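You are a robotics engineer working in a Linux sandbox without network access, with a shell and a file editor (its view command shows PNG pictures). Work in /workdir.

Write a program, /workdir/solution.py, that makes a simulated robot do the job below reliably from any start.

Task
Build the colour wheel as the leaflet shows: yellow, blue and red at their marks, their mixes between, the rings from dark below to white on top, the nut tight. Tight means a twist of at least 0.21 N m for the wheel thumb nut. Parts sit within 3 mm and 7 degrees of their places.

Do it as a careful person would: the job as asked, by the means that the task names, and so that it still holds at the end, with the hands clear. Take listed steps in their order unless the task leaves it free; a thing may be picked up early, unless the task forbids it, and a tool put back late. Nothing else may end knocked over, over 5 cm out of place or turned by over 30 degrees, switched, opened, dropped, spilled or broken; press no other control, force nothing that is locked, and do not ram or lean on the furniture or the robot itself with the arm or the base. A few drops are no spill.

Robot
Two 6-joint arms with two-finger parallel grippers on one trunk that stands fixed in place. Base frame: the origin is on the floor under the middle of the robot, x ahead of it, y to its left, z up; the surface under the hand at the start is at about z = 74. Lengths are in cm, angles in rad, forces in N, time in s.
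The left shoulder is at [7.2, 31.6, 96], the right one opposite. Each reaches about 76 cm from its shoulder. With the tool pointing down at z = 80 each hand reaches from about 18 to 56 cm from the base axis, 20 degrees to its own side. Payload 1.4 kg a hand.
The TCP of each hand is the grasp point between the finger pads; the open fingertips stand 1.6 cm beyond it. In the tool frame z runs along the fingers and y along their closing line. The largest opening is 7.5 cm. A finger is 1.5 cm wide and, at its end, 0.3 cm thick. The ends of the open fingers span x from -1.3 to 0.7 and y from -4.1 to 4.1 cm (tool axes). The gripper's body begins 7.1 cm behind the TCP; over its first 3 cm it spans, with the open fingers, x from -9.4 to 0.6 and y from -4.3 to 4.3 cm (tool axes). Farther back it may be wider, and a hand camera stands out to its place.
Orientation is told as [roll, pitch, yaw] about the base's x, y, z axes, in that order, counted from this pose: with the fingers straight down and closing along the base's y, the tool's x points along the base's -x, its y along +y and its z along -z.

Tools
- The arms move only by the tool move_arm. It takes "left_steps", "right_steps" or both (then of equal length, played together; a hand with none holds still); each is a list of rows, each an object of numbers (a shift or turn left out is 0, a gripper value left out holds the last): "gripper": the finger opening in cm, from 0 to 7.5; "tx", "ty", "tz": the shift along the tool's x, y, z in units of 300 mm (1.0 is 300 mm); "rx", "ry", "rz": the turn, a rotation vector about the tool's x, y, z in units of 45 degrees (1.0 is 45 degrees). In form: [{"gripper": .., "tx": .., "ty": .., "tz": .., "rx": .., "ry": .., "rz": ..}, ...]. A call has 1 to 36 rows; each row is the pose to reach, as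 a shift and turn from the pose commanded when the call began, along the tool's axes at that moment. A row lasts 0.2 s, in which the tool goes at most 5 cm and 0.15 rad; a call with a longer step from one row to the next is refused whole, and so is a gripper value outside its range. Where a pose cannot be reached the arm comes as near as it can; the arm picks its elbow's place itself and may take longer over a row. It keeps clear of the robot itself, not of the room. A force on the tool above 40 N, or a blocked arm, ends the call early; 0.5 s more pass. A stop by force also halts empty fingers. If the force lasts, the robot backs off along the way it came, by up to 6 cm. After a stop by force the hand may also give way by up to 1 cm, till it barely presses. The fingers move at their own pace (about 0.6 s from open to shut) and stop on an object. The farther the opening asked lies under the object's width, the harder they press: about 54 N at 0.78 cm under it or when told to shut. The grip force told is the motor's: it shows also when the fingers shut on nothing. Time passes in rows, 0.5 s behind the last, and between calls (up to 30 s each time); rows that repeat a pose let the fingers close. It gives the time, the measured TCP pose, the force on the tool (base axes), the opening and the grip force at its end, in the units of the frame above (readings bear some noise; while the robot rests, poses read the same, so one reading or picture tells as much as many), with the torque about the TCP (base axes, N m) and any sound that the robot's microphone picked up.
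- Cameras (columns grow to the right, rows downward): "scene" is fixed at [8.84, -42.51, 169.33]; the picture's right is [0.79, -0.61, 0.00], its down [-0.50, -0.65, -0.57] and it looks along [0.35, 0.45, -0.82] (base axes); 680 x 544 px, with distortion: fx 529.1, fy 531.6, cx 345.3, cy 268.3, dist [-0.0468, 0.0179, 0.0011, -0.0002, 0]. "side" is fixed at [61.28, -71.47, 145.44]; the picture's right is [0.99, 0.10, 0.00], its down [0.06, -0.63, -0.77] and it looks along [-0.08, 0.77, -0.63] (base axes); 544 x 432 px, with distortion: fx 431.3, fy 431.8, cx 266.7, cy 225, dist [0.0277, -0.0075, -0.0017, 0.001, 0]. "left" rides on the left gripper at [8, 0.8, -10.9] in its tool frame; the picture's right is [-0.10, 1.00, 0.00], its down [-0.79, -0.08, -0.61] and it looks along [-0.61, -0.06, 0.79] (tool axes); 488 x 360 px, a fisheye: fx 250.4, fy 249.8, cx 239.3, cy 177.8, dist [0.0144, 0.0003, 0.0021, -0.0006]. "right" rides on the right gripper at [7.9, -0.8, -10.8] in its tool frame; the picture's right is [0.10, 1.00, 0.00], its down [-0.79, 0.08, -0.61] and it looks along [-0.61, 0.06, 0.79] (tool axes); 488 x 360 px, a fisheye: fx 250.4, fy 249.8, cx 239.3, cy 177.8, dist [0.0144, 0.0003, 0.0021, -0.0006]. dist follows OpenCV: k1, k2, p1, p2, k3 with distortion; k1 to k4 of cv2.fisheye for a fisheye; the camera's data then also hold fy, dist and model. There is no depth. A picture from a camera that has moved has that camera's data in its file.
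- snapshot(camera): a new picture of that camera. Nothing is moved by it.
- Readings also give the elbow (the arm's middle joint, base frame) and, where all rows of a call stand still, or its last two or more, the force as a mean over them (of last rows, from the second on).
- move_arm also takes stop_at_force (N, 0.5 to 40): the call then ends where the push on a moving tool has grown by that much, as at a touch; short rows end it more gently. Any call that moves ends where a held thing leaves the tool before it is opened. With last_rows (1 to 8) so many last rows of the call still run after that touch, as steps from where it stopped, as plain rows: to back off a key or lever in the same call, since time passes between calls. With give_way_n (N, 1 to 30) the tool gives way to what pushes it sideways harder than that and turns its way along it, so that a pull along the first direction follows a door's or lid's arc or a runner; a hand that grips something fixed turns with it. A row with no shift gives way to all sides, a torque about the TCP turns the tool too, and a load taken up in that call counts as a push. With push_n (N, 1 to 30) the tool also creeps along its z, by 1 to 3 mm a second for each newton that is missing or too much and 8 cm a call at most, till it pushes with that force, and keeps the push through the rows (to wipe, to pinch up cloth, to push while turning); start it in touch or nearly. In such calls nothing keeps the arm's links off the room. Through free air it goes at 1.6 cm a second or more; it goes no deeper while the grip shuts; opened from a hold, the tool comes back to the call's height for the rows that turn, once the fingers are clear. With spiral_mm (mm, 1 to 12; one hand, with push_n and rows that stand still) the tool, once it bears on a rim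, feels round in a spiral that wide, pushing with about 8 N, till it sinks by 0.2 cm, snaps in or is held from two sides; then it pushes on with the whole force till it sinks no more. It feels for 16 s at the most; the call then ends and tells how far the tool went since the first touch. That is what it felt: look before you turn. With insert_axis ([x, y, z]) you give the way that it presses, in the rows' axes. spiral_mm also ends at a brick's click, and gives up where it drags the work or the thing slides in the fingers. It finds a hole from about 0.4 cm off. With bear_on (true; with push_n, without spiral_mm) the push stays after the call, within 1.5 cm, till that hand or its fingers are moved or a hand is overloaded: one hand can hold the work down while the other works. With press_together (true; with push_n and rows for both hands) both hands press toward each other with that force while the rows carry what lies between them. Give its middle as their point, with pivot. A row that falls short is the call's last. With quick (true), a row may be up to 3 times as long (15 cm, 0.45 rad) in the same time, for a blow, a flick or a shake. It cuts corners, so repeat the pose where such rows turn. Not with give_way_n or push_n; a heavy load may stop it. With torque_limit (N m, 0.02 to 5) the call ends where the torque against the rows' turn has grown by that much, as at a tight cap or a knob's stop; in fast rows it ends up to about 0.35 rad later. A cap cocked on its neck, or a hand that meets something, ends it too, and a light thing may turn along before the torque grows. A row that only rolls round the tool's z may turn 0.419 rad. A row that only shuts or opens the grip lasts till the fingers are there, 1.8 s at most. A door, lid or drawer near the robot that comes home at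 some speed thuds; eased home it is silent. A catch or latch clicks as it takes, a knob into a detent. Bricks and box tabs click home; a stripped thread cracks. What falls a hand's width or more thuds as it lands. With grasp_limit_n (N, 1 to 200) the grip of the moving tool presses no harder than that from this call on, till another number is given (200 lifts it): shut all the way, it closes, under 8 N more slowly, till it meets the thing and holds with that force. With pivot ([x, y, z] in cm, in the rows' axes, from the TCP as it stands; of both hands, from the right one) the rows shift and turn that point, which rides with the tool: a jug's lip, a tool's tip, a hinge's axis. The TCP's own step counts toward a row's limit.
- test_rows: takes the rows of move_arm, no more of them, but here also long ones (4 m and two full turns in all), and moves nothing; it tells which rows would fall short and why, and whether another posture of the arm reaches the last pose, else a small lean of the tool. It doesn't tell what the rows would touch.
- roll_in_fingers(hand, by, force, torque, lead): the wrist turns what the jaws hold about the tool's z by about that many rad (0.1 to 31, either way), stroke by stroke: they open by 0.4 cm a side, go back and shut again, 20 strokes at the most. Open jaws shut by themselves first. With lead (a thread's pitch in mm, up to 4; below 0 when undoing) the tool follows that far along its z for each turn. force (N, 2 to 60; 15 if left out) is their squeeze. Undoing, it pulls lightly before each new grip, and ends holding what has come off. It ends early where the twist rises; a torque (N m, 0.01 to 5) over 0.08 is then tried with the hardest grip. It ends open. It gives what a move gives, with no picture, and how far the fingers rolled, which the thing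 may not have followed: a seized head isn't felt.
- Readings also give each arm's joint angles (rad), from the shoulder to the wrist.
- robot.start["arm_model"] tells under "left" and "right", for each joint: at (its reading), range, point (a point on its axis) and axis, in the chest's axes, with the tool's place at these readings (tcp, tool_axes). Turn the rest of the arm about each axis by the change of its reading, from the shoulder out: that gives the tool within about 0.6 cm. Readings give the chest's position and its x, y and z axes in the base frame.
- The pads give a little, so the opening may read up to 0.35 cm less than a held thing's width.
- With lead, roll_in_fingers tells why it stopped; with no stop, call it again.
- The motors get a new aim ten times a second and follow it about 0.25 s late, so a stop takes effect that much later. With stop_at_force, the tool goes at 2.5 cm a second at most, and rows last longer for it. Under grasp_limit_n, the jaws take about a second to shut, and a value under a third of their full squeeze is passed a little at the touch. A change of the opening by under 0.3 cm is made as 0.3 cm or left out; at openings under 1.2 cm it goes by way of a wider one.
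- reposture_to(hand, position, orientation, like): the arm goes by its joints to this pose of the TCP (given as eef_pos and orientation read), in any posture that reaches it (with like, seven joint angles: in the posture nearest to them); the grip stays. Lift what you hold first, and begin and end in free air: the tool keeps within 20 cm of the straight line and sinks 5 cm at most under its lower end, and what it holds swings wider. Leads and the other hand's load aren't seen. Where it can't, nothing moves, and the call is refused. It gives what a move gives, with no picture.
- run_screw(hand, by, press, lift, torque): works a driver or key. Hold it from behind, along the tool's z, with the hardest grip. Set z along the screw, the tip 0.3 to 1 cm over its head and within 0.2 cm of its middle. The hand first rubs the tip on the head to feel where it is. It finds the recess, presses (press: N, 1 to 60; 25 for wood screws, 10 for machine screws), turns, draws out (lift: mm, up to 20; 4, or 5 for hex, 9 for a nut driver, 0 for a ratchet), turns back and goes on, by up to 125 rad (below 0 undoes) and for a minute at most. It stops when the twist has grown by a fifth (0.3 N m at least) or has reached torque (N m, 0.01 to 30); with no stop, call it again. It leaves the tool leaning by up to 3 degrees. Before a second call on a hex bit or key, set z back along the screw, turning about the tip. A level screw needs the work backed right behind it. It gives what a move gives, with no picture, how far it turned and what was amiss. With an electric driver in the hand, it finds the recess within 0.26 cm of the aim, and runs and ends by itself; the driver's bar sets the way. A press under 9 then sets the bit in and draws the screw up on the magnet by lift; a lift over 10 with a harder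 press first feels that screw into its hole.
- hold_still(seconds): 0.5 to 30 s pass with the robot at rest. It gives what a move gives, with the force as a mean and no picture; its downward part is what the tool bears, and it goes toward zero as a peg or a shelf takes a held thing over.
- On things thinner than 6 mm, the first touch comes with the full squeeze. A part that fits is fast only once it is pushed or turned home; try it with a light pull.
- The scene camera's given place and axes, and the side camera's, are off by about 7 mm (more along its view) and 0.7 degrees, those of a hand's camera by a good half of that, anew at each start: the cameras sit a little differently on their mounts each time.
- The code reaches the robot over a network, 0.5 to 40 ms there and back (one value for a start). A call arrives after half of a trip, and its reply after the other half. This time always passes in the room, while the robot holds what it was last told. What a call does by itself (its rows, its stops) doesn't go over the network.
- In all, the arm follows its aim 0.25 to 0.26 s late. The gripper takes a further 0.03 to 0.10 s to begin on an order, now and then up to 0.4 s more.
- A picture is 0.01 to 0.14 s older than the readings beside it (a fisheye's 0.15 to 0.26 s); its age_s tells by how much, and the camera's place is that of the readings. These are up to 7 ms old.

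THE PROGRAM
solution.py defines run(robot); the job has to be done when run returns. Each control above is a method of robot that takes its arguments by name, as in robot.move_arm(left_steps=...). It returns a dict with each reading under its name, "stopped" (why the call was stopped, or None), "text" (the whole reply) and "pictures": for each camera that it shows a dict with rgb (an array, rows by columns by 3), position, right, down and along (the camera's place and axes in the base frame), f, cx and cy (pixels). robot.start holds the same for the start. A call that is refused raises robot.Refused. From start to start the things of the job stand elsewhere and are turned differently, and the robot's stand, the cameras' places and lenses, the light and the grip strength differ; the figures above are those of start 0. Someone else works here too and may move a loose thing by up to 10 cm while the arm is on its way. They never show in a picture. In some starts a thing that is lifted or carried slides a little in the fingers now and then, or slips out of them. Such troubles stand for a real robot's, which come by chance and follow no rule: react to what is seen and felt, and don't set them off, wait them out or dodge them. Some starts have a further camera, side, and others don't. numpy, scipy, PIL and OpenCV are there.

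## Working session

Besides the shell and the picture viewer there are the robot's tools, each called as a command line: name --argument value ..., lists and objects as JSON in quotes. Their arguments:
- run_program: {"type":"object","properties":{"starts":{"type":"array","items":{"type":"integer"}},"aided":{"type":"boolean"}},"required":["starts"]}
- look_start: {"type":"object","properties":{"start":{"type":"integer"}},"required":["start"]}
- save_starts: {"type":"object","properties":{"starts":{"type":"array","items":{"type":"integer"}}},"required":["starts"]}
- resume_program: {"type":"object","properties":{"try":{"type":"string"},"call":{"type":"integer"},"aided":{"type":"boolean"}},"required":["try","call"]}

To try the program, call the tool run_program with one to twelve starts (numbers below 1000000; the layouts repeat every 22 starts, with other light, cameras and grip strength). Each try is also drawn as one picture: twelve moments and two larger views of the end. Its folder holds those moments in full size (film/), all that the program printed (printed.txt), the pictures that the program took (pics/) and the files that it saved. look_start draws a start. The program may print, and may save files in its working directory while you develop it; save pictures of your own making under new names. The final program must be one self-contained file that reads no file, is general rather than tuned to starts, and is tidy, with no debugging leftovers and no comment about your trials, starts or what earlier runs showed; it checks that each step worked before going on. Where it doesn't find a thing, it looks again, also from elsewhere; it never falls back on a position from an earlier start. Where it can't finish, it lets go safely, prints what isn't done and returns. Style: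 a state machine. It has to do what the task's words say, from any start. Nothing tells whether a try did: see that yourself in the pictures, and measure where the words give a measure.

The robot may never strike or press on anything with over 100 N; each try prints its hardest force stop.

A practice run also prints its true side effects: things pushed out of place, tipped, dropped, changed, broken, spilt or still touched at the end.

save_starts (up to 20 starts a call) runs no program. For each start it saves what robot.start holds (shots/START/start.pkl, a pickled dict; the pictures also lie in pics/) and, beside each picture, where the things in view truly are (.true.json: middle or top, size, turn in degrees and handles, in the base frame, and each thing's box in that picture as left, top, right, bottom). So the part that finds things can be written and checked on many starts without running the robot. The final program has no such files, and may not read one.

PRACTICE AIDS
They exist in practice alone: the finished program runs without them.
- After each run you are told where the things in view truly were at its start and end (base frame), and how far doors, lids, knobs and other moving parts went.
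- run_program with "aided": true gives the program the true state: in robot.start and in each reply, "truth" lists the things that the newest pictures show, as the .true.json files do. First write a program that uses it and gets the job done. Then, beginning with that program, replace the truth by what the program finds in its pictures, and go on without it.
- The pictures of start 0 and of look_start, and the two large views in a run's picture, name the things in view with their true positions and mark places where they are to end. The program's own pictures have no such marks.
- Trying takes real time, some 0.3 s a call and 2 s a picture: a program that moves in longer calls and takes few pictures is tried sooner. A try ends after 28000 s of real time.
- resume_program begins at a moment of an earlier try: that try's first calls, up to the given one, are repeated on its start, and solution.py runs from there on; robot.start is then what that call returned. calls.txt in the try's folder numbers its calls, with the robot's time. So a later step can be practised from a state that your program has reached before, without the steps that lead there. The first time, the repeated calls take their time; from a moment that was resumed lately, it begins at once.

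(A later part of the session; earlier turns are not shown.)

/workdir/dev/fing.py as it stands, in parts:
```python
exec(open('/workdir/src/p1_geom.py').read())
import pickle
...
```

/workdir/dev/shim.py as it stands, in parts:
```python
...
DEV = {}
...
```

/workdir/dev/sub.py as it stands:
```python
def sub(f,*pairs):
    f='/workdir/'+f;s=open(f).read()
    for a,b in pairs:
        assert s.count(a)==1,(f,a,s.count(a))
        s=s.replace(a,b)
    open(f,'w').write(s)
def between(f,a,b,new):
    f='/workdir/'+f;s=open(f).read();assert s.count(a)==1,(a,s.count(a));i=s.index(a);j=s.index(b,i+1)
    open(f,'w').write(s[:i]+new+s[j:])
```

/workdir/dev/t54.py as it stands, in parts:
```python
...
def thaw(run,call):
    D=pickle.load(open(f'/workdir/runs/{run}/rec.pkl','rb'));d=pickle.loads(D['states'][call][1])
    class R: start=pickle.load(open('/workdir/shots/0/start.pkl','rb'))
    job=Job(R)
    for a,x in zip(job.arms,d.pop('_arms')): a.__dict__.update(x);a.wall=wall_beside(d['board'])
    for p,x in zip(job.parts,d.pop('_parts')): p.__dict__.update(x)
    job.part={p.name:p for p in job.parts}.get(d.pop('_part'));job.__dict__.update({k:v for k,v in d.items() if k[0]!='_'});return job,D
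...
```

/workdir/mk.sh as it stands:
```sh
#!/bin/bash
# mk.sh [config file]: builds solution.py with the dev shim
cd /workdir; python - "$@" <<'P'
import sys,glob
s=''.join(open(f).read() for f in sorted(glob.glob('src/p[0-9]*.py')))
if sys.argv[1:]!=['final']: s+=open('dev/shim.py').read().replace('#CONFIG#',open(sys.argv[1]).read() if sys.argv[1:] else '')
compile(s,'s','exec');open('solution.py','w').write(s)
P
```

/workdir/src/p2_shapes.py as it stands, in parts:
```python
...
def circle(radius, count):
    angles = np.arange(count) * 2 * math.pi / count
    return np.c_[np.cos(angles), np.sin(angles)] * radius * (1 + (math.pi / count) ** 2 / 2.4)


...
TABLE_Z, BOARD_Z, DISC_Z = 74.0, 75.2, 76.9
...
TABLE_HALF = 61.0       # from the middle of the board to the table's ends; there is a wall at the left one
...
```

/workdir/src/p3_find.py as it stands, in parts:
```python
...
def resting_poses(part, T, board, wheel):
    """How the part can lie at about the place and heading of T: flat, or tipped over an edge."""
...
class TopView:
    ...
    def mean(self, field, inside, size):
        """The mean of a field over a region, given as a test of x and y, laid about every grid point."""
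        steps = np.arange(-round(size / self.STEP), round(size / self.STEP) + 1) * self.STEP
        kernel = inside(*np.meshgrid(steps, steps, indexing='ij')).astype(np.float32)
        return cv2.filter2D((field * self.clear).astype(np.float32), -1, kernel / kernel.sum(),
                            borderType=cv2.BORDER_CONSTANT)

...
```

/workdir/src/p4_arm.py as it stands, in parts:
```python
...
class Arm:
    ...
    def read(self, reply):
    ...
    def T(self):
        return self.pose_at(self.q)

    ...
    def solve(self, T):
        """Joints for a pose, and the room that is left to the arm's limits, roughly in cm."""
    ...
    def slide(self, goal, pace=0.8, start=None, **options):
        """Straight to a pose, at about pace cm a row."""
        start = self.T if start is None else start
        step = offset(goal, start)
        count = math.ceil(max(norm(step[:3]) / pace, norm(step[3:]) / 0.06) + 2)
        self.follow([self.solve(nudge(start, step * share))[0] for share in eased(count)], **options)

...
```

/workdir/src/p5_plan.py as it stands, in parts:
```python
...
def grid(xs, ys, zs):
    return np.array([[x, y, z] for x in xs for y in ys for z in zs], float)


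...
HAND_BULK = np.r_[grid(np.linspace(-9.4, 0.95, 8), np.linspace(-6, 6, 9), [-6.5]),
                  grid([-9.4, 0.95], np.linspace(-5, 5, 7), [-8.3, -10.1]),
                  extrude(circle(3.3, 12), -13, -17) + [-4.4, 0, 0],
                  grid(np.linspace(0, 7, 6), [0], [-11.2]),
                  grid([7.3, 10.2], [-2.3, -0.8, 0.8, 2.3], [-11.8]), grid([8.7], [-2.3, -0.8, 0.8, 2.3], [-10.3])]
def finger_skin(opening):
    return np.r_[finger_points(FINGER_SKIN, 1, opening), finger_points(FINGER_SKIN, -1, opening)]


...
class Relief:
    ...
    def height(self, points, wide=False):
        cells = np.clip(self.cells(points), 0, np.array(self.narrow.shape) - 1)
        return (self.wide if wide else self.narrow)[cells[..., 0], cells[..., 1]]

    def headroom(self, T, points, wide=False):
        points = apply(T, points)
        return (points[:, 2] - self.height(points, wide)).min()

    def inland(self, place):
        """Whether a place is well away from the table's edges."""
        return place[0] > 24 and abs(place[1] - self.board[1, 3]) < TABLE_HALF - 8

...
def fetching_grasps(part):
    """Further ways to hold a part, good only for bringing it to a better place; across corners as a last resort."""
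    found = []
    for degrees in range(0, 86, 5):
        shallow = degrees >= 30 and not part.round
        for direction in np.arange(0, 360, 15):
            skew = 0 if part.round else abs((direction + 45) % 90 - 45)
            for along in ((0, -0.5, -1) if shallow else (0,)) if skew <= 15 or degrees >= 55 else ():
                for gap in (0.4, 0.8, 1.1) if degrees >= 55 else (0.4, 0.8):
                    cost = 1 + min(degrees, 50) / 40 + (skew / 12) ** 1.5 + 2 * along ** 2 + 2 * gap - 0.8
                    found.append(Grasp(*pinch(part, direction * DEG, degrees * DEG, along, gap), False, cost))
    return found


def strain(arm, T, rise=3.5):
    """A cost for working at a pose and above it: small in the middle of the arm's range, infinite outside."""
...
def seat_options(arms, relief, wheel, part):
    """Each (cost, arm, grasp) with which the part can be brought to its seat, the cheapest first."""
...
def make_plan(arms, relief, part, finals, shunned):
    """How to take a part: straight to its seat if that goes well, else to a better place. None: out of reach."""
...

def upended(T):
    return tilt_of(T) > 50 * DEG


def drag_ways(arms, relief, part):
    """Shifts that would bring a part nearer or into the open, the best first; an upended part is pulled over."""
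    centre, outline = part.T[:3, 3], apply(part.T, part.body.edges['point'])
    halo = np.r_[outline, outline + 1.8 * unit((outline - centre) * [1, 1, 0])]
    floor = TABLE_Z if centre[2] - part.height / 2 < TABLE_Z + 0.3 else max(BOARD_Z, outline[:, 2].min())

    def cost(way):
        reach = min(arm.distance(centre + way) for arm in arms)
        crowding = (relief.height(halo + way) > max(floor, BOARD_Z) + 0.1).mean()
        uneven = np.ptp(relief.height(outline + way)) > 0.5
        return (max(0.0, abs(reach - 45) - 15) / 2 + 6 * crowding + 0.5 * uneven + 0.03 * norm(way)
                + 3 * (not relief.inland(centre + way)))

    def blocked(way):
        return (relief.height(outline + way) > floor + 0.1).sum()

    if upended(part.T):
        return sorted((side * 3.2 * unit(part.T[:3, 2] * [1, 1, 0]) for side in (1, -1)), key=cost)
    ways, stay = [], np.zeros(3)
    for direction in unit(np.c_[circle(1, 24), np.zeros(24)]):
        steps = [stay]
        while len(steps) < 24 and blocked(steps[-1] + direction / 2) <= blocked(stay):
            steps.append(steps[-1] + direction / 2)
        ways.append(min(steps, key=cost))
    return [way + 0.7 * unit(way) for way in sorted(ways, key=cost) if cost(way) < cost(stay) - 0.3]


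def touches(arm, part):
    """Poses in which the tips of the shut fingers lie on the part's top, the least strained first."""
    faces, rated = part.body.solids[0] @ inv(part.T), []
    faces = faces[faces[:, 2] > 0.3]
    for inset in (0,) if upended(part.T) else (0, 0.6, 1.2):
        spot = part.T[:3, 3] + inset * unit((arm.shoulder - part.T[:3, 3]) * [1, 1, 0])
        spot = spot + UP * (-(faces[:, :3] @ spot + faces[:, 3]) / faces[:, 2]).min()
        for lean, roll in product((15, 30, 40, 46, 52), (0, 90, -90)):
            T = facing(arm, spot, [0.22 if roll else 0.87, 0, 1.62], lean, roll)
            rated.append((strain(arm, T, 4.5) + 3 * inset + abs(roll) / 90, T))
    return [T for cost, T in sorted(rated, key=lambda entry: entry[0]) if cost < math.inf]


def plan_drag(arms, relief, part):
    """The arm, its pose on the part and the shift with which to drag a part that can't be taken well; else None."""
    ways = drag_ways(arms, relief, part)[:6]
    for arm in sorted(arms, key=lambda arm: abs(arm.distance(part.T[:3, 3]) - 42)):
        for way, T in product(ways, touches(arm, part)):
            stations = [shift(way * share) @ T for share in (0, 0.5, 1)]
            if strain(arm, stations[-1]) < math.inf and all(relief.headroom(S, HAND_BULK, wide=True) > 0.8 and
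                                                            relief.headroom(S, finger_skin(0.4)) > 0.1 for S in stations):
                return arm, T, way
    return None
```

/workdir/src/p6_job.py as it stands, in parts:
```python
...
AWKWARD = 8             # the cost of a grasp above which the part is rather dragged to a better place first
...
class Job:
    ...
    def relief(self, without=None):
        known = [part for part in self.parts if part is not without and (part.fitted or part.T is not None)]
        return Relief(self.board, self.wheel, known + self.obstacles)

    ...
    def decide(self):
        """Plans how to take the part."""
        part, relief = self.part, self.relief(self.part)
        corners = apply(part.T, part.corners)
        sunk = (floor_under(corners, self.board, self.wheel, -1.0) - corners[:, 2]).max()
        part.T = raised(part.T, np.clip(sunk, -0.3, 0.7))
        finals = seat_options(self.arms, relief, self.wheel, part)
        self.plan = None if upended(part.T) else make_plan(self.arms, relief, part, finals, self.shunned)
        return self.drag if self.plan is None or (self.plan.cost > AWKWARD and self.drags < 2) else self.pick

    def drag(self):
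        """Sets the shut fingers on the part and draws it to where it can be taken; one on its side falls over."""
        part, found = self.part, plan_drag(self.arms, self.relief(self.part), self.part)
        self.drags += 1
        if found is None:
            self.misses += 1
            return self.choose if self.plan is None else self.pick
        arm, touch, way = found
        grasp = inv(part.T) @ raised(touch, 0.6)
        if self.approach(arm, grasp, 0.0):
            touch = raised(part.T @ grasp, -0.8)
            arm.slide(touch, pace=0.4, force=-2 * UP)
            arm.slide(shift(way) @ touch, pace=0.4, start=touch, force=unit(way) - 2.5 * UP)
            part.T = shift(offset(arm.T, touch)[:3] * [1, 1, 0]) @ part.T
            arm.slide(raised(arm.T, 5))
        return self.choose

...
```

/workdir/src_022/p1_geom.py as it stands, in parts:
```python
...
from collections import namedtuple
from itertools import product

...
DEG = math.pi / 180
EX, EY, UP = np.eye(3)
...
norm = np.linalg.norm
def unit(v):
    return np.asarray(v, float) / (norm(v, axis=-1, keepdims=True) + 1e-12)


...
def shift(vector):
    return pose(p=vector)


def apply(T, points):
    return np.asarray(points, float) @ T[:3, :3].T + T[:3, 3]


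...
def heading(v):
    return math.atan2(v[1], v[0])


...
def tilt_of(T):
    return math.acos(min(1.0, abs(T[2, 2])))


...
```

```bash
cd /workdir; ls runs | tail -20; grep -n "^S " runs/022_start28/log.txt | sed -n 25,60p; cat > dev/c61.py <<'E'
DEV.update(resume=('022_start28',157), until='violet', max_states=60)
E
./mk.sh dev/c61.py
```

```text
014_start1
015_start1
016_start1
017_start1
018_start1
019_start1
020_start1
021_start0
021_start21
021_start3
021_start4
022_start24
022_start27
022_start28
022_start3
022_start34
022_start35
022_start36
022_start43
023_start27
139:S check blue c113 t293 a1 
142:S choose blue c114 t293 a1 
143:S inspect yellow c114 t293 a1 
147:S decide yellow c116 t300 a1 
148:S pick yellow c116 t300 a1 left cost4.5 lean0 finalFalse op7.1 directFalse at[36.15 24.75 74.9 ] tilt0
155:S carry yellow c122 t315 a1 
156:S set_down yellow c122 t315 a1 
164:S choose yellow c128 t328 a1 
165:S inspect yellow c128 t328 a2 
170:S decide yellow c130 t333 a2 
171:S pick yellow c130 t333 a2 left cost1.1 lean20 finalTrue op7.1 directTrue at[33.6  28.03 74.9 ] tilt0
179:S carry yellow c137 t350 a2 
180:S fit_block yellow c137 t350 a2 
192:S check yellow c145 t375 a2 
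195:S choose yellow c146 t375 a2 
196:S inspect orange c146 t375 a1 
200:S decide orange c149 t389 a1 
201:S pick orange c149 t389 a1 right cost15.6 lean65 finalFalse op7.5 directFalse at[ 72.23 -14.1   75.7 ] tilt18
204:S choose orange c151 t395 a1 
205:S inspect orange c151 t395 a2 
210:S choose orange c153 t400 a2 
211:S survey orange c153 t400 a3 
214:S choose orange c155 t408 a3 
215:S inspect orange c155 t408 a4 
218:S decide orange c157 t423 a4 
219:S choose orange c157 t423 a4 
220:S inspect orange c157 t423 a5 
223:S decide orange c159 t429 a5 
224:S choose orange c159 t429 a5 
225:S inspect orange c159 t429 a6 
228:S decide orange c161 t436 a6 
229:S choose orange c161 t436 a6 
230:S inspect orange c161 t436 a7 
234:S decide orange c165 t452 a7 
235:S choose orange c165 t452 a7 
236:S inspect orange c165 t452 a8 
```

resume_program --try "022_start28" --call 157

```text
start 28: the program ran to its end; ended at 586 s after 52 calls; force stops 0; side effects: none; picture: runs/024_start28/film.png
truly, at the start (base frame, cm): wheel base middle [54.0, 6.0, 80.8], turned -90.0 degrees; yellow colour block middle [36.3, 23.1, 74.9], turned 83.0 degrees; lime colour block middle [46.3, -30.9, 76.1], turned 5.0 degrees; green colour block middle [44.3, 26.1, 76.1], turned -56.0 degrees; teal colour block middle [54.3, -12.1, 76.1], turned 96.0 degrees; blue colour block middle [54.1, 38.1, 76.1], turned -171.0 degrees; indigo colour block middle [43.7, -40.6, 74.9], turned -15.0 degrees; violet colour block middle [72.7, 42.9, 75.8], turned -176.0 degrees; magenta colour block middle [60.9, -39.2, 75.6], turned -141.0 degrees; red colour block middle [35.8, -19.6, 74.9], turned 58.0 degrees; vermilion colour block middle [72.4, 35.2, 75.8], turned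 -113.0 degrees; orange colour block middle [72.6, -15.5, 75.8], turned 70.0 degrees; amber colour block middle [39.9, 41.4, 76.1], turned -168.0 degrees; black tone ring middle [62.0, -14.0, 76.0], turned -90.0 degrees; umber tone ring middle [53.0, 26.0, 76.0], turned -90.0 degrees; ochre tone ring middle [53.3, -34.4, 76.0], turned -75.0 degrees
truly, at the end (base frame, cm): wheel base middle [44.5, 6.2, 80.8], turned -74.0 degrees; yellow colour block middle [53.0, 8.6, 77.9], turned -74.0 degrees; lime colour block middle [45.9, -30.9, 76.1], turned 5.0 degrees; green colour block middle [43.8, 26.1, 76.1], turned -56.0 degrees; teal colour block middle [54.0, -12.2, 76.1], turned 96.0 degrees; blue colour block middle [42.3, -2.4, 77.9], turned 166.0 degrees; indigo colour block middle [43.7, -40.6, 74.9], turned -15.0 degrees; violet colour block middle [72.5, 42.9, 75.7], turned -174.0 degrees; magenta colour block middle [60.6, -39.3, 75.6], turned -137.0 degrees; red colour block middle [38.2, 12.4, 77.9], turned 45.0 degrees; vermilion colour block middle [72.3, 35.2, 75.7], turned -113.0 degrees; orange colour block middle [75.3, -31.4, 74.9], turned 37.0 degrees; amber colour block middle [39.5, 41.4, 76.1], turned -168.0 degrees; black tone ring middle [61.6, -14.1, 76.0], turned -90.0 degrees; umber tone ring middle [52.6, 25.9, 76.0], turned -90.0 degrees; ochre tone ring middle [52.9, -34.5, 76.0], turned -75.0 degrees
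Not done: these parts are not fitted: orange, violet, green, indigo, teal, lime, amber, vermilion, magenta, black, umber, ochre, sand, white, nut
Not done: the wheel is not back in its place.
```

```bash
cd /workdir; cat runs/024_start28/log.txt | cut -c1-200 | head -120
```

```text
S decide orange c157 t0 a4 
S drag orange c157 t0 a4 
   DRAG [ 78.68 -21.04  74.9 ] tilt0 plan None ('right', 'lean52', 'roll83', 'room0.6', array([-4.38, -4.38,  0.  ]))
  c158 r n24 at [ 77.38 -21.36  81.23] miss [-0.05  0.04  0.03  0.03  0.06  0.11] op0.00 tw0.06
   #0 orange 0.99/74 [ 0.13  0.02 -0.2  -0.82 -0.16 -0.07] 
  c160 r n11 at [ 77.72 -21.4   77.62] miss [ 0.16 -0.02  0.42  0.2  -0.37  0.03] op0.00 tw0.05
  c161 r n11 at [ 77.54 -21.32  77.12] miss [ 0.14  0.04  0.34  0.23 -0.39 -0.04] op0.00 tw0.03
  c162 r n4 at [ 77.91 -21.26  76.93] miss [ 0.35  0.11  0.53  0.19 -1.4  -0.12] F [-0. -0. -2.] op0.00 tw0.03
  c163 r n18 at [ 72.98 -25.72  75.34] miss [-0.2   0.04 -1.06 -0.26 -0.41  0.67] F [-0.71 -0.71 -2.5 ] op0.00 tw-0.07
  c164 r n9 at [ 72.65 -25.73  79.03] miss [-0.34 -0.01 -1.31 -0.29  1.33  0.1 ] op0.00 tw0.01
S choose orange c164 t449 a4 
S inspect orange c164 t449 a5 
  c165 r n12 at [ 68.69 -28.04  91.4 ] miss [ 0.05 -0.   -0.7   0.03  0.42 -0.06] op7.45 tw0.02
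   #1 orange 0.03/3 [ -0.08   0.28   0.2    0.04   0.05 -39.  ] tilt0
   #2 orange 0.91/63 [ 4.49  4.09  0.03  0.39 -0.52  0.85] tilt1
   #3 orange 0.07/5 [   0.2     0.78    0.05   -0.77   -3.26 -178.81] 
S decide orange c166 t453 a5 
S drag orange c166 t453 a5 
   DRAG [ 78.71 -21.28  74.9 ] tilt0 plan None ('right', 'lean52', 'roll83', 'room0.5', array([-4.35, -7.53,  0.  ]))
  c167 r n9 at [ 77.66 -21.64  81.78] miss [ 0.2  -0.01  0.58  0.03 -0.49 -0.25] op0.00 tw0.04
   #4 orange 1.00/74 [-0.02  0.06  0.02 -0.4  -0.61 -1.  ] 
  c169 r n11 at [ 77.53 -21.7   77.6 ] miss [ 0.1  -0.15  0.19 -0.08  0.01  0.17] op0.00 tw0.04
  c170 r n5 at [ 77.85 -21.52  76.98] miss [ 0.41  0.03  0.36  0.04 -1.56  0.13] F [-0. -0. -2.] op0.00 tw0.05
  c171 r n24 at [ 73.62 -29.27  76.89] miss [ 0.54 -0.19  0.28  0.01 -2.49  0.46] F [-0.5  -0.87 -2.5 ] op0.00 tw0.05
  c172 r n9 at [ 73.46 -29.25  80.88] miss [-0.16  0.03 -1.02  0.1   0.93 -0.  ] op0.00 tw0.00
S choose orange c172 t474 a5 
S inspect orange c172 t474 a6 
  c173 r n12 at [ 69.12 -31.47  91.97] miss [-0.04 -0.15 -0.34  0.13  0.12 -0.24] op7.49 tw0.01
   #5 orange 0.97/74 [  0.05  -0.03  -0.15   0.32  -0.78 -22.42] tilt1
S decide orange c174 t478 a6 
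S drag orange c174 t478 a6 
   DRAG [ 74.93 -28.98  74.95] tilt1 plan None ('right', 'lean40', 'roll-90', 'room1.4', array([ 0.31, -1.16,  0.  ]))
  c176 r n40 at [ 74.06 -28.9   81.72] miss [ 0.18 -0.15  0.23  0.13 -0.56 -0.23] op0.00 tw0.03
   #6 orange 0.87/67 [-0.33  0.14 -0.15  0.94  0.06 -0.19] 
  c178 r n11 at [ 73.47 -28.48  77.49] miss [-0.09  0.18 -0.06  0.31  0.14  0.26] op0.00 tw0.03
  c179 r n4 at [ 73.81 -28.51  77.11] miss [ 0.25  0.14  0.37  0.26 -0.78 -0.09] F [-0. -0. -2.] op0.00 tw0.06
  c180 r n5 at [ 74.28 -29.71  77.09] miss [ 0.41  0.1   0.34  0.3  -1.19  0.23] F [ 0.26 -0.97 -2.5 ] op0.00 tw-0.05
  c181 r n9 at [ 74.04 -29.85  81.23] miss [-0.24 -0.13 -0.85 -0.24  0.75  0.1 ] op0.00 tw-0.04
S choose orange c181 t502 a6 
S inspect orange c181 t502 a7 
  c183 r n40 at [ 66.68 -32.17  88.81] miss [-0.11 -0.02 -0.71  0.07  0.78  0.07] op7.49 tw-0.04
   #7 orange 0.89/64 [ 0.24 -0.23  0.05 -1.23  0.27 -0.14] tilt1
S decide orange c184 t512 a7 
S drag orange c184 t512 a7 
   DRAG [ 75.56 -30.12  74.9 ] tilt0 plan None None
S choose orange c184 t512 a7 
S inspect orange c184 t512 a8 
  c185 r n11 at [ 66.82 -32.38  90.47] miss [-0.05 -0.02 -0.56 -0.    0.59 -0.12] op7.49 tw0.00
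   #8 orange 0.93/77 [-0.38  0.1  -0.05 -0.68  0.33 -0.55] tilt1
S decide orange c186 t517 a8 
S drag orange c186 t517 a8 
   DRAG [ 75.18 -30.03  74.9 ] tilt0 plan None None
S choose orange c186 t517 a8 
S inspect orange c186 t517 a9 
  c187 r n5 at [ 64.17 -32.31  87.78] miss [-0.05 -0.07 -0.14 -0.02  0.28 -0.05] op7.49 tw0.00
   #9 orange 0.96/82 [ 0.09 -0.01 -0.01 -0.39  0.06 -0.28] tilt0
S decide orange c188 t520 a9 
S drag orange c188 t520 a9 
   DRAG [ 75.28 -30.04  74.9 ] tilt0 plan None None
S choose orange c188 t520 a9 
S inspect orange c188 t520 a10 
  c189 r n21 at [ 63.66 -29.93  87.17] miss [-0.12 -0.06 -0.48  0.05  0.51 -0.02] op7.49 tw-0.01
   #10 orange 0.92/78 [-0.05  0.04  0.09 -0.16 -0.22  0.46] tilt0
S decide orange c190 t527 a10 
S drag orange c190 t527 a10 
   DRAG [ 75.23 -30.    74.9 ] tilt0 plan None None
S choose orange c190 t527 a10 
S inspect orange c190 t527 a11 
  c191 r n6 at [ 57.52 -29.72  91.2 ] miss [-0.29  0.03 -0.28 -0.07  0.91  0.05] op7.49 tw0.02
   #11 orange 0.91/79 [ 0.12  0.03  0.03 -0.13 -0.01 -0.29] tilt0
S decide orange c192 t530 a11 
S drag orange c192 t530 a11 
   DRAG [ 75.34 -29.97  74.9 ] tilt0 plan None None
S choose orange c192 t530 a11 
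S inspect orange c192 t530 a12 
  c193 r n21 at [ 49.4  -29.35  97.04] miss [ 0.1   0.01  0.28 -0.17 -0.48  0.01] op7.49 tw0.01
   #12 orange 0.91/79 [ 0.01 -0.03 -0.01  0.2   0.24  0.07] tilt0
S decide orange c194 t537 a12 
S drag orange c194 t537 a12 
   DRAG [ 75.35 -30.01  74.9 ] tilt0 plan None None
S choose orange c194 t537 a12 
S inspect orange c194 t537 a13 
  c195 r n13 at [ 69.26 -27.21  86.15] miss [-0.03 -0.29 -0.14 -0.4  -0.1  -0.05] op7.49 tw-0.08
   #13 orange 0.82/60 [-0.12 -0.21 -0.15  0.07 -0.51 -0.19] tilt1
S decide orange c196 t542 a13 
S drag orange c196 t542 a13 
   DRAG [ 75.23 -30.22  74.9 ] tilt0 plan None None
S choose orange c196 t542 a13 
S inspect orange c196 t542 a14 
  c197 r n5 at [ 66.66 -27.78  90.79] miss [ 0.03 -0.09 -0.25 -0.43  0.23 -0.12] op7.49 tw-0.05
   #14 orange 0.77/56 [0.12 0.12 0.14 0.08 0.08 0.45] tilt0
S decide orange c198 t546 a14 
S drag orange c198 t546 a14 
   DRAG [ 75.35 -30.1   74.9 ] tilt0 plan None None
S choose orange c198 t546 a14 
S inspect orange c198 t546 a15 
  c199 r n12 at [ 63.43 -28.5   95.59] miss [ 0.05 -0.09 -0.09  0.03  0.1  -0.57] op7.49 tw0.01
   #15 orange 0.93/70 [ 0.12 -0.03 -0.17 -1.05 -0.42 -1.1 ] tilt1
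S decide orange c200 t551 a15 
S drag orange c200 t551 a15 
   DRAG [ 75.47 -30.13  74.9 ] tilt0 plan None None
S choose orange c200 t551 a15 
S inspect orange c200 t551 a16 
  c202 r n40 at [ 66.16 -32.97  82.4 ] miss [-0.07  0.01 -0.21 -0.18  0.11 -0.07] op7.49 tw-0.02
   #16 orange 0.94/82 [-0.29  0.03 -0.05 -0.63 -0.03  0.93] tilt1
S decide orange c203 t562 a16 
S drag orange c203 t562 a16 
   DRAG [ 75.18 -30.1   74.9 ] tilt0 plan None None
S choose orange c203 t562 a16 
S inspect orange c203 t562 a17 
  c204 r n9 at [ 59.82 -31.48  93.3 ] miss [ 0.08 -0.13  0.02  0.47 -0.2  -0.55] op7.49 tw0.02
   #17 orange 0.94/79 [ 0.27  0.09  0.04 -0.25  0.08 -0.14] tilt0
S decide orange c205 t566 a17 
S drag orange c205 t566 a17 
   DRAG [ 75.45 -30.01  74.9 ] tilt0 plan None None
S choose orange c205 t566 a17 
S inspect orange c205 t566 a18 
  c207 r n40 at [ 53.58 -29.46 101.07] miss [-0.03 -0.02  0.13 -0.19 -0.09 -0.01] op7.49 tw0.02
   #18 orange 0.91/76 [-0.08 -0.04  0.17  0.37  0.4   0.43] tilt1
S decide orange c208 t577 a18 
```

```bash
cd /workdir; cat dev/sub.py; cat dev/t54.py; cat dev/base.py; cat dev/t15.py
```

```text
def sub(f,*pairs):
    f='/workdir/'+f;s=open(f).read()
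    for a,b in pairs:
        assert s.count(a)==1,(f,a,s.count(a))
        s=s.replace(a,b)
    open(f,'w').write(s)
def between(f,a,b,new):
    f='/workdir/'+f;s=open(f).read();assert s.count(a)==1,(a,s.count(a));i=s.index(a);j=s.index(b,i+1)
    open(f,'w').write(s[:i]+new+s[j:])
exec(open('/workdir/dev/base.py').read())
import types
# drag plans at recorded states
def thaw(run,call):
    D=pickle.load(open(f'/workdir/runs/{run}/rec.pkl','rb'));d=pickle.loads(D['states'][call][1])
    class R: start=pickle.load(open('/workdir/shots/0/start.pkl','rb'))
    job=Job(R)
    for a,x in zip(job.arms,d.pop('_arms')): a.__dict__.update(x);a.wall=wall_beside(d['board'])
    for p,x in zip(job.parts,d.pop('_parts')): p.__dict__.update(x)
    job.part={p.name:p for p in job.parts}.get(d.pop('_part'));job.__dict__.update({k:v for k,v in d.items() if k[0]!='_'});return job,D
if __name__=='__main__':
  for run,call in (('022_start28',149),('022_start28',157),('022_start24',132),('022_start24',162)):
    job,D=thaw(run,call);t=time.time();rel=job.relief(job.part);print(run,call,job.part.T[:3,3],job.board[:2,3],[w[:2].round(1).tolist() for w in drag_ways(job.arms,rel,job.part)[:5]])
    r=plan_drag(job.arms,rel,job.part);print('  ',r and (r[0].hand,tilt_of(r[1])/DEG,r[0].solve(r[1]),r[1][:3,3],r[2]),time.time()-t)
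  job,D=thaw('022_start35',226);ims=[]
  for i in (88,92):
    r=D['rec'][i];p=dict(D['pics'][r['pic']][2]);p['rgb']=cv2.imdecode(np.frombuffer(p['rgb'],np.uint8),1);v=View(p);v.balance(r['white']);v.T=r['cam'];v.blind=np.unpackbits(r['blind'])[:v.blind.size].reshape(v.blind.shape).astype(np.float32)
    for k in range(3):
        t=time.time();f=track_upended(v,job.part,r['prior'],job.board,job.wheel);print(f.support,f.T[:3,3],tilt_of(f.T)/DEG,time.time()-t)
        ims.append(crop(draw(v,[(job.part.shape,f.T)],2.5,dim=False),v.project(f.T[:3,3]),2.5,150))
  mont(ims,6);job.part.T=f.T;r=plan_drag(job.arms,job.relief(job.part),job.part);print('  ',r and (r[0].hand,tilt_of(r[1])/DEG,r[0].solve(r[1]),r[1][:3,3],r[2]))
import glob
for f in sorted(glob.glob('/workdir/src/p[0-9]*.py')): exec(compile(open(f).read(),f,'exec'))
import pickle,json,time,sys
from PIL import Image
np.set_printoptions(precision=2,suppress=True,linewidth=170)
def readT(r,h): return pose(Rotation.from_euler('xyz',r[h+'_orientation']).as_matrix()@TOOL_DOWN,r[h+'_eef_pos'])
def loadlog(run): return pickle.load(open(f'/workdir/runs/{run}/log.pkl','rb'))
def truth(n): return {t['name'].split()[0]:t for t in json.load(open(f'/workdir/shots/{n}/pics/000_scene.true.json'))['things']}
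def draw(v,items,sc=2,box=None,dim=True):
    im=cv2.resize(v.rgb,None,fx=sc,fy=sc,interpolation=cv2.INTER_CUBIC)
    if dim: im[cv2.resize(v.blind,None,fx=sc,fy=sc)>0]//=2
    for sh,T in items:
        e=sh.seen(apply(inv(T),v.eye))
        for u,k in zip(v.project(apply(T,e['point'])),e['kind']):
            cv2.circle(im,tuple(((u+.5)*sc-.5).round().astype(int).tolist()),1,[(0,255,0),(255,0,255),(0,255,255),(255,0,0),(0,0,255)][k],-1)
    return im
def mont(ims,cols,out='/workdir/v/a.png'):
    h=max(i.shape[0] for i in ims);w=max(i.shape[1] for i in ims);W=np.zeros((h*((len(ims)+cols-1)//cols),w*cols,3),np.uint8)
    for k,i in enumerate(ims): W[h*(k//cols):h*(k//cols)+i.shape[0],w*(k%cols):w*(k%cols)+i.shape[1]]=i
    Image.fromarray(W).save(out)
def crop(im,uv,sc,half=110):
    p=cv2.copyMakeBorder(im,600,600,600,600,cv2.BORDER_CONSTANT);x,y=(np.clip(uv*sc,-300,np.array(im.shape[1::-1])+300)+600).astype(int);return p[y-half:y+half,x-half:x+half].copy()
def label(im,t): cv2.putText(im,t,(2,13),0,.45,(255,255,255),3);cv2.putText(im,t,(2,13),0,.45,(0,0,0),1);return im
exec(open('/workdir/dev/base.py').read())
L=pickle.load(open('/workdir/dev/lay.pkl','rb'))
class R: start=pickle.load(open('/workdir/shots/0/start.pkl','rb'))
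arms=[Arm(R,h) for h in SIDE]
for n in range(int(sys.argv[1]),20,2):
    W,B,D=L[n];B=upright([W[0,3]+1.5,W[1,3],BOARD_Z],0);P=[Part(k) for k in LEAFLET_ORDER];W=W.copy();W[0,3]=45;out=[];t=time.time()
    for p in P:
        p.T=D[p.name]
        if p.name=='nut': p.T[2,3]=75.9
    for p in P:
        rel=Relief(B,W,[o for o in P if o is not p]);fin=seat_options(arms,rel,W,p)
        pl=make_plan(arms,rel,p,fin,[]);d=min(norm((p.T[:3,3]-s)[:2]) for s in SHOULDER.values())
        if pl is None: out.append(f'[{p.name}!{d:.0f},t{tilt_of(p.T)/DEG:.0f},{len(fin)}]')
        elif tilt_of(p.T@pl.grasp.T)>42*DEG or pl.cost>12 or p.name=='nut':
            G=p.T@pl.grasp.T;out.append(f"{p.name[:3]}:{pl.arm.hand[0]}L{tilt_of(G)/DEG:.0f}a{heading(np.cross(pl.grasp.T[:3,1],UP))/DEG:.0f}m{pl.arm.solve(G)[1]:.1f}c{pl.cost:.0f}{'' if pl.direct else '>'}")
        elif not pl.direct: out.append('>')
        p.fitted=True
    print(n,f'y{W[1,3]:.0f} {time.time()-t:.0f}s',*out,flush=True)
```

```bash
cd /workdir; cat > /tmp/e.py <<'E'
exec(open('/workdir/dev/sub.py').read())
between('src/p5_plan.py','def drag_ways(','def touches(','''def drag_ways(arms, relief, part):
    """Straight shifts that take a part nearer or into the open, the best first; an upended part is pulled over."""
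    centre, outline = part.T[:3, 3], apply(part.T, part.body.edges['point'])
    halo = np.r_[outline, outline + 1.8 * unit((outline - centre) * [1, 1, 0])]
    floor = TABLE_Z if centre[2] - part.height / 2 < TABLE_Z + 0.3 else max(BOARD_Z, outline[:, 2].min())
    ways = grid(*[np.arange(-50, 51) / 2] * 2, [0]).reshape(101, 101, 3)
    reach = np.min([norm((centre + ways - arm.shoulder)[..., :2], axis=2) for arm in arms], 0)
    under, around = relief.height(outline + ways[:, :, None]), relief.height(halo + ways[:, :, None])
    blocked = (under > floor + 0.1).sum(2)
    free = (blocked <= blocked[50, 50]) & (reach <= max(reach[50, 50], TOUCH_REACH))
    cost = (np.maximum(0, abs(reach - 45) - 15) / 2 + 6 * (around > max(floor, BOARD_Z) + 0.1).mean(2)
            + 0.5 * (np.ptp(under, axis=2) > 0.5) + 3 * ~relief.inland(centre + ways))

    def at(table, way):
        return table[round(50 + 2 * way[0]), round(50 + 2 * way[1])]

    if upended(part.T):
        return sorted((side * 3.2 * unit(part.T[:3, 2] * [1, 1, 0]) for side in (1, -1)), key=lambda way: at(cost, way))
    for _ in range(70):     # a place counts nearly as good as the best one that it leads to
        cost = np.where(free, np.minimum(cost, cv2.erode(cost, None) + 0.035), 99)
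    rated = []
    for direction in unit(np.c_[circle(1, 24), np.zeros(24)]):
        ray = takewhile(lambda way: at(free, way), (direction * step / 2 for step in range(28)))
        rated.append(min(((at(cost, way) + 0.02 * norm(way), way) for way in ray), key=lambda entry: entry[0]))
    rated.sort(key=lambda entry: entry[0])
    return [way + 0.5 * unit(way) for value, way in rated if value < cost[50, 50] - 0.1]


''')
sub('src/p5_plan.py',
('''        """Whether a place is well away from the table's edges."""
        return place[0] > 24 and abs(place[1] - self.board[1, 3]) < TABLE_HALF - 8''','''        """Whether a place is well away from the table's edges."""
        return (place[..., 0] > 24) & (abs(place[..., 1] - self.board[1, 3]) < TABLE_HALF - 8)'''),
("if skew <= 15 or degrees >= 55 else ():","if skew <= 15 or degrees >= 45 else ():"),
('''def upended(T):''','''TOUCH_REACH = 72.0      # how far from a shoulder the fingertips can still be set on a part


def upended(T):'''),
('''            if strain(arm, stations[-1]) < math.inf and all(relief.headroom(S, HAND_BULK, wide=True) > 0.8 and
                                                            relief.headroom(S, finger_skin(0.4)) > 0.1 for S in stations):
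''','''            if all(strain(arm, S) < math.inf and relief.headroom(S, HAND_BULK, wide=True) > 0.8
                   and relief.headroom(S, finger_skin(0.4)) > 0.1 for S in stations):
'''),
("for share in (0, 0.5, 1)]","for share in (1, 0.75, 0.5, 0.25, 0)]"))
sub('src/p1_geom.py',("from itertools import product","from itertools import product, takewhile"))
sub('src/p6_job.py',("force=-2 * UP)\n            arm.slide(shift(way) @ touch, pace=0.4, start=touch, force=unit(way) - 2.5 * UP)","force=-3.5 * UP)\n            arm.slide(shift(way) @ touch, pace=0.4, start=touch, force=1.5 * unit(way) - 4.5 * UP)"),
("self.drags < 2","self.drags < 3"))
E
python /tmp/e.py; cat > dev/t55.py <<'E'
__name__='x';exec(open('/workdir/dev/t54.py').read())
for run,call in (('022_start28',149),('022_start28',157),('024_start28',174),('024_start28',190),('022_start24',132),('022_start24',162)):
    job,D=thaw(run,call);p=job.part;print(run,call,job.board[:2,3],[a.shoulder for a in job.arms])
    for k in range(5):
        t=time.time();rel=job.relief(p);pl=make_plan(job.arms,rel,p,seat_options(job.arms,rel,job.wheel,p),[]);t1=time.time()
        r=plan_drag(job.arms,rel,p);print('  ',p.T[:3,3],'plan',pl and (round(pl.cost,1),round(tilt_of(p.T@pl.grasp.T)/DEG),round(pl.grasp.cost,1)),'drag',r and (r[0].hand,round(tilt_of(r[1])/DEG),round(r[0].solve(r[1])[1],1),r[2]),f'{t1-t:.1f} {time.time()-t1:.1f}')
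        if not r or (pl and pl.cost<AWKWARD): break
        p.T=shift(r[2]-.5*unit(r[2]))@p.T
        if tilt_of(p.T)>.1: p.T=resting_poses(p,p.T,job.board,job.wheel)[0]
E
python dev/t55.py
```

```text
022_start28 149 [55.43  7.46] [array([ 5.37, 31.16, 95.99]), array([  6.66, -28.99,  96.05])]
   [ 72.23 -14.1   75.46] plan (np.float64(15.6), 47, np.float64(6.2)) drag ('right', 40, 2.4, array([-6.72, -6.72,  0.  ])) 0.4 0.2
   [ 65.86 -20.47  76.1 ] plan (np.float64(6.2), 40, np.float64(2.0)) drag None 0.4 0.1
022_start28 157 [55.43  7.46] [array([ 5.37, 31.16, 95.99]), array([  6.66, -28.99,  96.05])]
   [ 78.68 -21.04  74.83] plan None drag ('right', 52, 0.5, array([ -3.62, -13.52,   0.  ])) 0.3 0.1
   [ 75.18 -34.08  74.83] plan (np.float64(14.3), 50, np.float64(4.1)) drag ('right', 40, 1.0, array([ -6.75, -11.69,   0.  ])) 0.4 0.1
   [ 68.68 -45.34  74.83] plan (np.float64(7.5), 40, np.float64(2.0)) drag ('right', 40, 1.5, array([-4.83,  1.29,  0.  ])) 0.4 0.1
024_start28 174 [55.43  7.46] [array([ 5.37, 31.16, 95.99]), array([  6.66, -28.99,  96.05])]
   [ 74.93 -28.98  74.77] plan (np.float64(16.5), 51, np.float64(7.0)) drag ('right', 40, 1.4, array([-0. , -7.5,  0. ])) 0.4 0.1
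   [ 74.93 -35.98  74.77] plan (np.float64(18.7), 51, np.float64(7.5)) drag ('right', 40, 1.0, array([-9.9, -9.9,  0. ])) 0.3 0.1
   [ 65.38 -45.52  74.77] plan (np.float64(6.8), 40, np.float64(2.0)) drag None 0.4 0.1
024_start28 190 [55.43  7.46] [array([ 5.37, 31.16, 95.99]), array([  6.66, -28.99,  96.05])]
   [ 75.23 -30.    74.99] plan (np.float64(16.1), 50, np.float64(6.7)) drag ('right', 40, 1.1, array([-0. , -6.5,  0. ])) 0.4 0.1
   [ 75.23 -36.    74.99] plan (np.float64(20.4), 50, np.float64(8.2)) drag ('right', 40, 0.7, array([-9.19, -9.19,  0.  ])) 0.3 0.1
   [ 66.39 -44.84  74.99] plan (np.float64(7.7), 40, np.float64(2.0)) drag None 0.4 0.1
022_start24 132 [55.88 -2.02] [array([ 5.66, 29.58, 95.81]), array([  4.44, -30.65,  95.87])]
   [ 72.3  -37.21  75.78] plan (np.float64(17.6), 54, np.float64(7.0)) drag ('right', 40, 1.4, array([-9.,  0.,  0.])) 0.4 0.1
   [ 63.8  -37.21  76.1 ] plan (np.float64(3.2), 40, 1.6) drag None 0.0 0.1
022_start24 162 [55.88 -2.02] [array([ 5.66, 29.58, 95.81]), array([  4.44, -30.65,  95.87])]
   [ 76.67 -35.79  74.86] plan None drag None 0.3 0.1
```

```bash
cd /workdir; cat > dev/t56.py <<'E'
__name__='x';exec(open('/workdir/dev/t54.py').read())
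job,D=thaw('022_start24',162);p=job.part;rel=job.relief(p)
print([w[:2] for w in drag_ways(job.arms,rel,p)], heading(p.T[:3,0])/DEG)
a=job.arms[1]
for T in touches(a,p): print(T[:3,3],tilt_of(T)/DEG,a.solve(T),rel.headroom(T,HAND_BULK,wide=True),rel.headroom(T,finger_skin(.4)))
print([(o.name,o.T[:3,3]) for o in job.parts if not o.fitted and o.T is not None and norm((o.T-p.T)[:3,3])<25])
E
python dev/t56.py
```

```text
[] 1.818525245797921
[ 75.39 -35.92  76.76] 52.0 (array([-0.16,  1.46,  0.65,  0.18,  1.53,  1.41]), 0.7032391333035974) 0.8300820589375348 1.4437680477330161
[ 75.42 -35.48  76.76] 52.0 (array([ 0.  ,  1.46,  0.65,  0.18,  1.66, -1.63]), 0.7176355924481399) -0.9784811734843402 1.0850939134528517
[ 74.79 -35.88  76.76] 52.0 (array([-0.16,  1.41,  0.75,  0.13,  1.53,  1.41]), 1.2989075766906666) 0.8300820589375348 1.4437680477330161
[ 74.82 -35.44  76.76] 52.0 (array([ 0.  ,  1.41,  0.75,  0.13,  1.66, -1.63]), 1.3132654373671855) 0.20353495692575052 1.4437680477330161
[ 74.19 -35.84  76.76] 52.0 (array([-0.16,  1.37,  0.84,  0.08,  1.52,  1.41]), 1.8944771727524525) 0.8300820589375348 1.4437680477330161
[ 74.22 -35.4   76.76] 52.0 (array([ 0.  ,  1.37,  0.84,  0.08,  1.66, -1.63]), 1.908795567220281) 0.20353495692575052 1.4437680477330161
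[ 74.33 -35.4   76.88] 46.0 (array([ 0.  ,  1.47,  0.55,  0.38,  1.65, -1.62]), 0.2983584145217648) 1.1540090351147683 1.4712364290402462
[ 74.3  -35.84  76.88] 46.0 (array([-0.16,  1.47,  0.55,  0.38,  1.53,  1.41]), 0.28067881563619324) 1.8835625670286618 1.4712364290402462
[('orange', array([ 76.67, -35.79,  74.86])), ('magenta', array([ 71.04, -26.87,  76.1 ])), ('black', array([ 62.63, -22.06,  76.02])), ('ochre', array([ 53.89, -38.42,  75.99])), ('nut', array([ 53.59, -31.02,  75.88]))]
```

```bash
cd /workdir; cat > /tmp/e.py <<'E'
exec(open('/workdir/dev/sub.py').read())
sub('src/p5_plan.py',
("    for _ in range(70):     # a place","    present = cost[50, 50]\n    for _ in range(70):     # a place"),
("if value < cost[50, 50] - 0.1]","if value < present - 0.3 and norm(way) > 0.7]"))
E
python /tmp/e.py; python dev/t55.py | tail -8; ./mk.sh dev/c61.py
```

```text
   [ 75.23 -36.    74.99] plan (np.float64(20.4), 50, np.float64(8.2)) drag ('right', 40, 0.7, array([-9.19, -9.19,  0.  ])) 0.4 0.1
   [ 66.39 -44.84  74.99] plan (np.float64(7.7), 40, np.float64(2.0)) drag ('right', 40, 3.8, array([-1.77,  1.77,  0.  ])) 0.4 0.1
022_start24 132 [55.88 -2.02] [array([ 5.66, 29.58, 95.81]), array([  4.44, -30.65,  95.87])]
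   [ 72.3  -37.21  75.78] plan (np.float64(17.6), 54, np.float64(7.0)) drag ('right', 40, 1.4, array([-9.,  0.,  0.])) 0.4 0.1
   [ 63.8  -37.21  76.1 ] plan (np.float64(3.2), 40, 1.6) drag None 0.0 0.1
022_start24 162 [55.88 -2.02] [array([ 5.66, 29.58, 95.81]), array([  4.44, -30.65,  95.87])]
   [ 76.67 -35.79  74.86] plan None drag ('right', 52, 0.7, array([-2.12, -2.12,  0.  ])) 0.3 0.1
   [ 74.91 -37.56  74.86] plan None drag None 0.3 0.1
```

resume_program --try "022_start28" --call 157

```text
start 28: the program ran to its end; ended at 772 s after 100 calls; force stops 0; side effects: none; picture: runs/025_start28/film.png
truly, at the start (base frame, cm): wheel base middle [54.0, 6.0, 80.8], turned -90.0 degrees; yellow colour block middle [36.3, 23.1, 74.9], turned 83.0 degrees; lime colour block middle [46.3, -30.9, 76.1], turned 5.0 degrees; green colour block middle [44.3, 26.1, 76.1], turned -56.0 degrees; teal colour block middle [54.3, -12.1, 76.1], turned 96.0 degrees; blue colour block middle [54.1, 38.1, 76.1], turned -171.0 degrees; indigo colour block middle [43.7, -40.6, 74.9], turned -15.0 degrees; violet colour block middle [72.7, 42.9, 75.8], turned -176.0 degrees; magenta colour block middle [60.9, -39.2, 75.6], turned -141.0 degrees; red colour block middle [35.8, -19.6, 74.9], turned 58.0 degrees; vermilion colour block middle [72.4, 35.2, 75.8], turned -113.0 degrees; orange colour block middle [72.6, -15.5, 75.8], turned 70.0 degrees; amber colour block middle [39.9, 41.4, 76.1], turned -168.0 degrees; black tone ring middle [62.0, -14.0, 76.0], turned -90.0 degrees; umber tone ring middle [53.0, 26.0, 76.0], turned -90.0 degrees; ochre tone ring middle [53.3, -34.4, 76.0], turned -75.0 degrees
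truly, at the end (base frame, cm): wheel base middle [44.5, 6.2, 80.8], turned -74.0 degrees; yellow colour block middle [53.0, 8.6, 77.9], turned -74.0 degrees; lime colour block middle [45.9, -30.9, 76.1], turned 5.0 degrees; green colour block middle [43.8, 26.1, 76.1], turned -56.0 degrees; teal colour block middle [54.0, -12.2, 76.1], turned 96.0 degrees; blue colour block middle [42.3, -2.4, 77.9], turned 166.0 degrees; indigo colour block middle [43.7, -40.6, 74.9], turned -15.0 degrees; violet colour block middle [72.5, 42.9, 75.7], turned -174.0 degrees; magenta colour block middle [60.6, -39.3, 75.6], turned -137.0 degrees; red colour block middle [38.2, 12.4, 77.9], turned 45.0 degrees; vermilion colour block middle [72.3, 35.2, 75.7], turned -113.0 degrees; orange colour block middle [46.6, 14.4, 77.9], turned -13.0 degrees; amber colour block middle [39.5, 41.4, 76.1], turned -168.0 degrees; black tone ring middle [61.6, -14.1, 76.0], turned -90.0 degrees; umber tone ring middle [52.6, 25.9, 76.0], turned -90.0 degrees; ochre tone ring middle [52.9, -34.5, 76.0], turned -75.0 degrees
```

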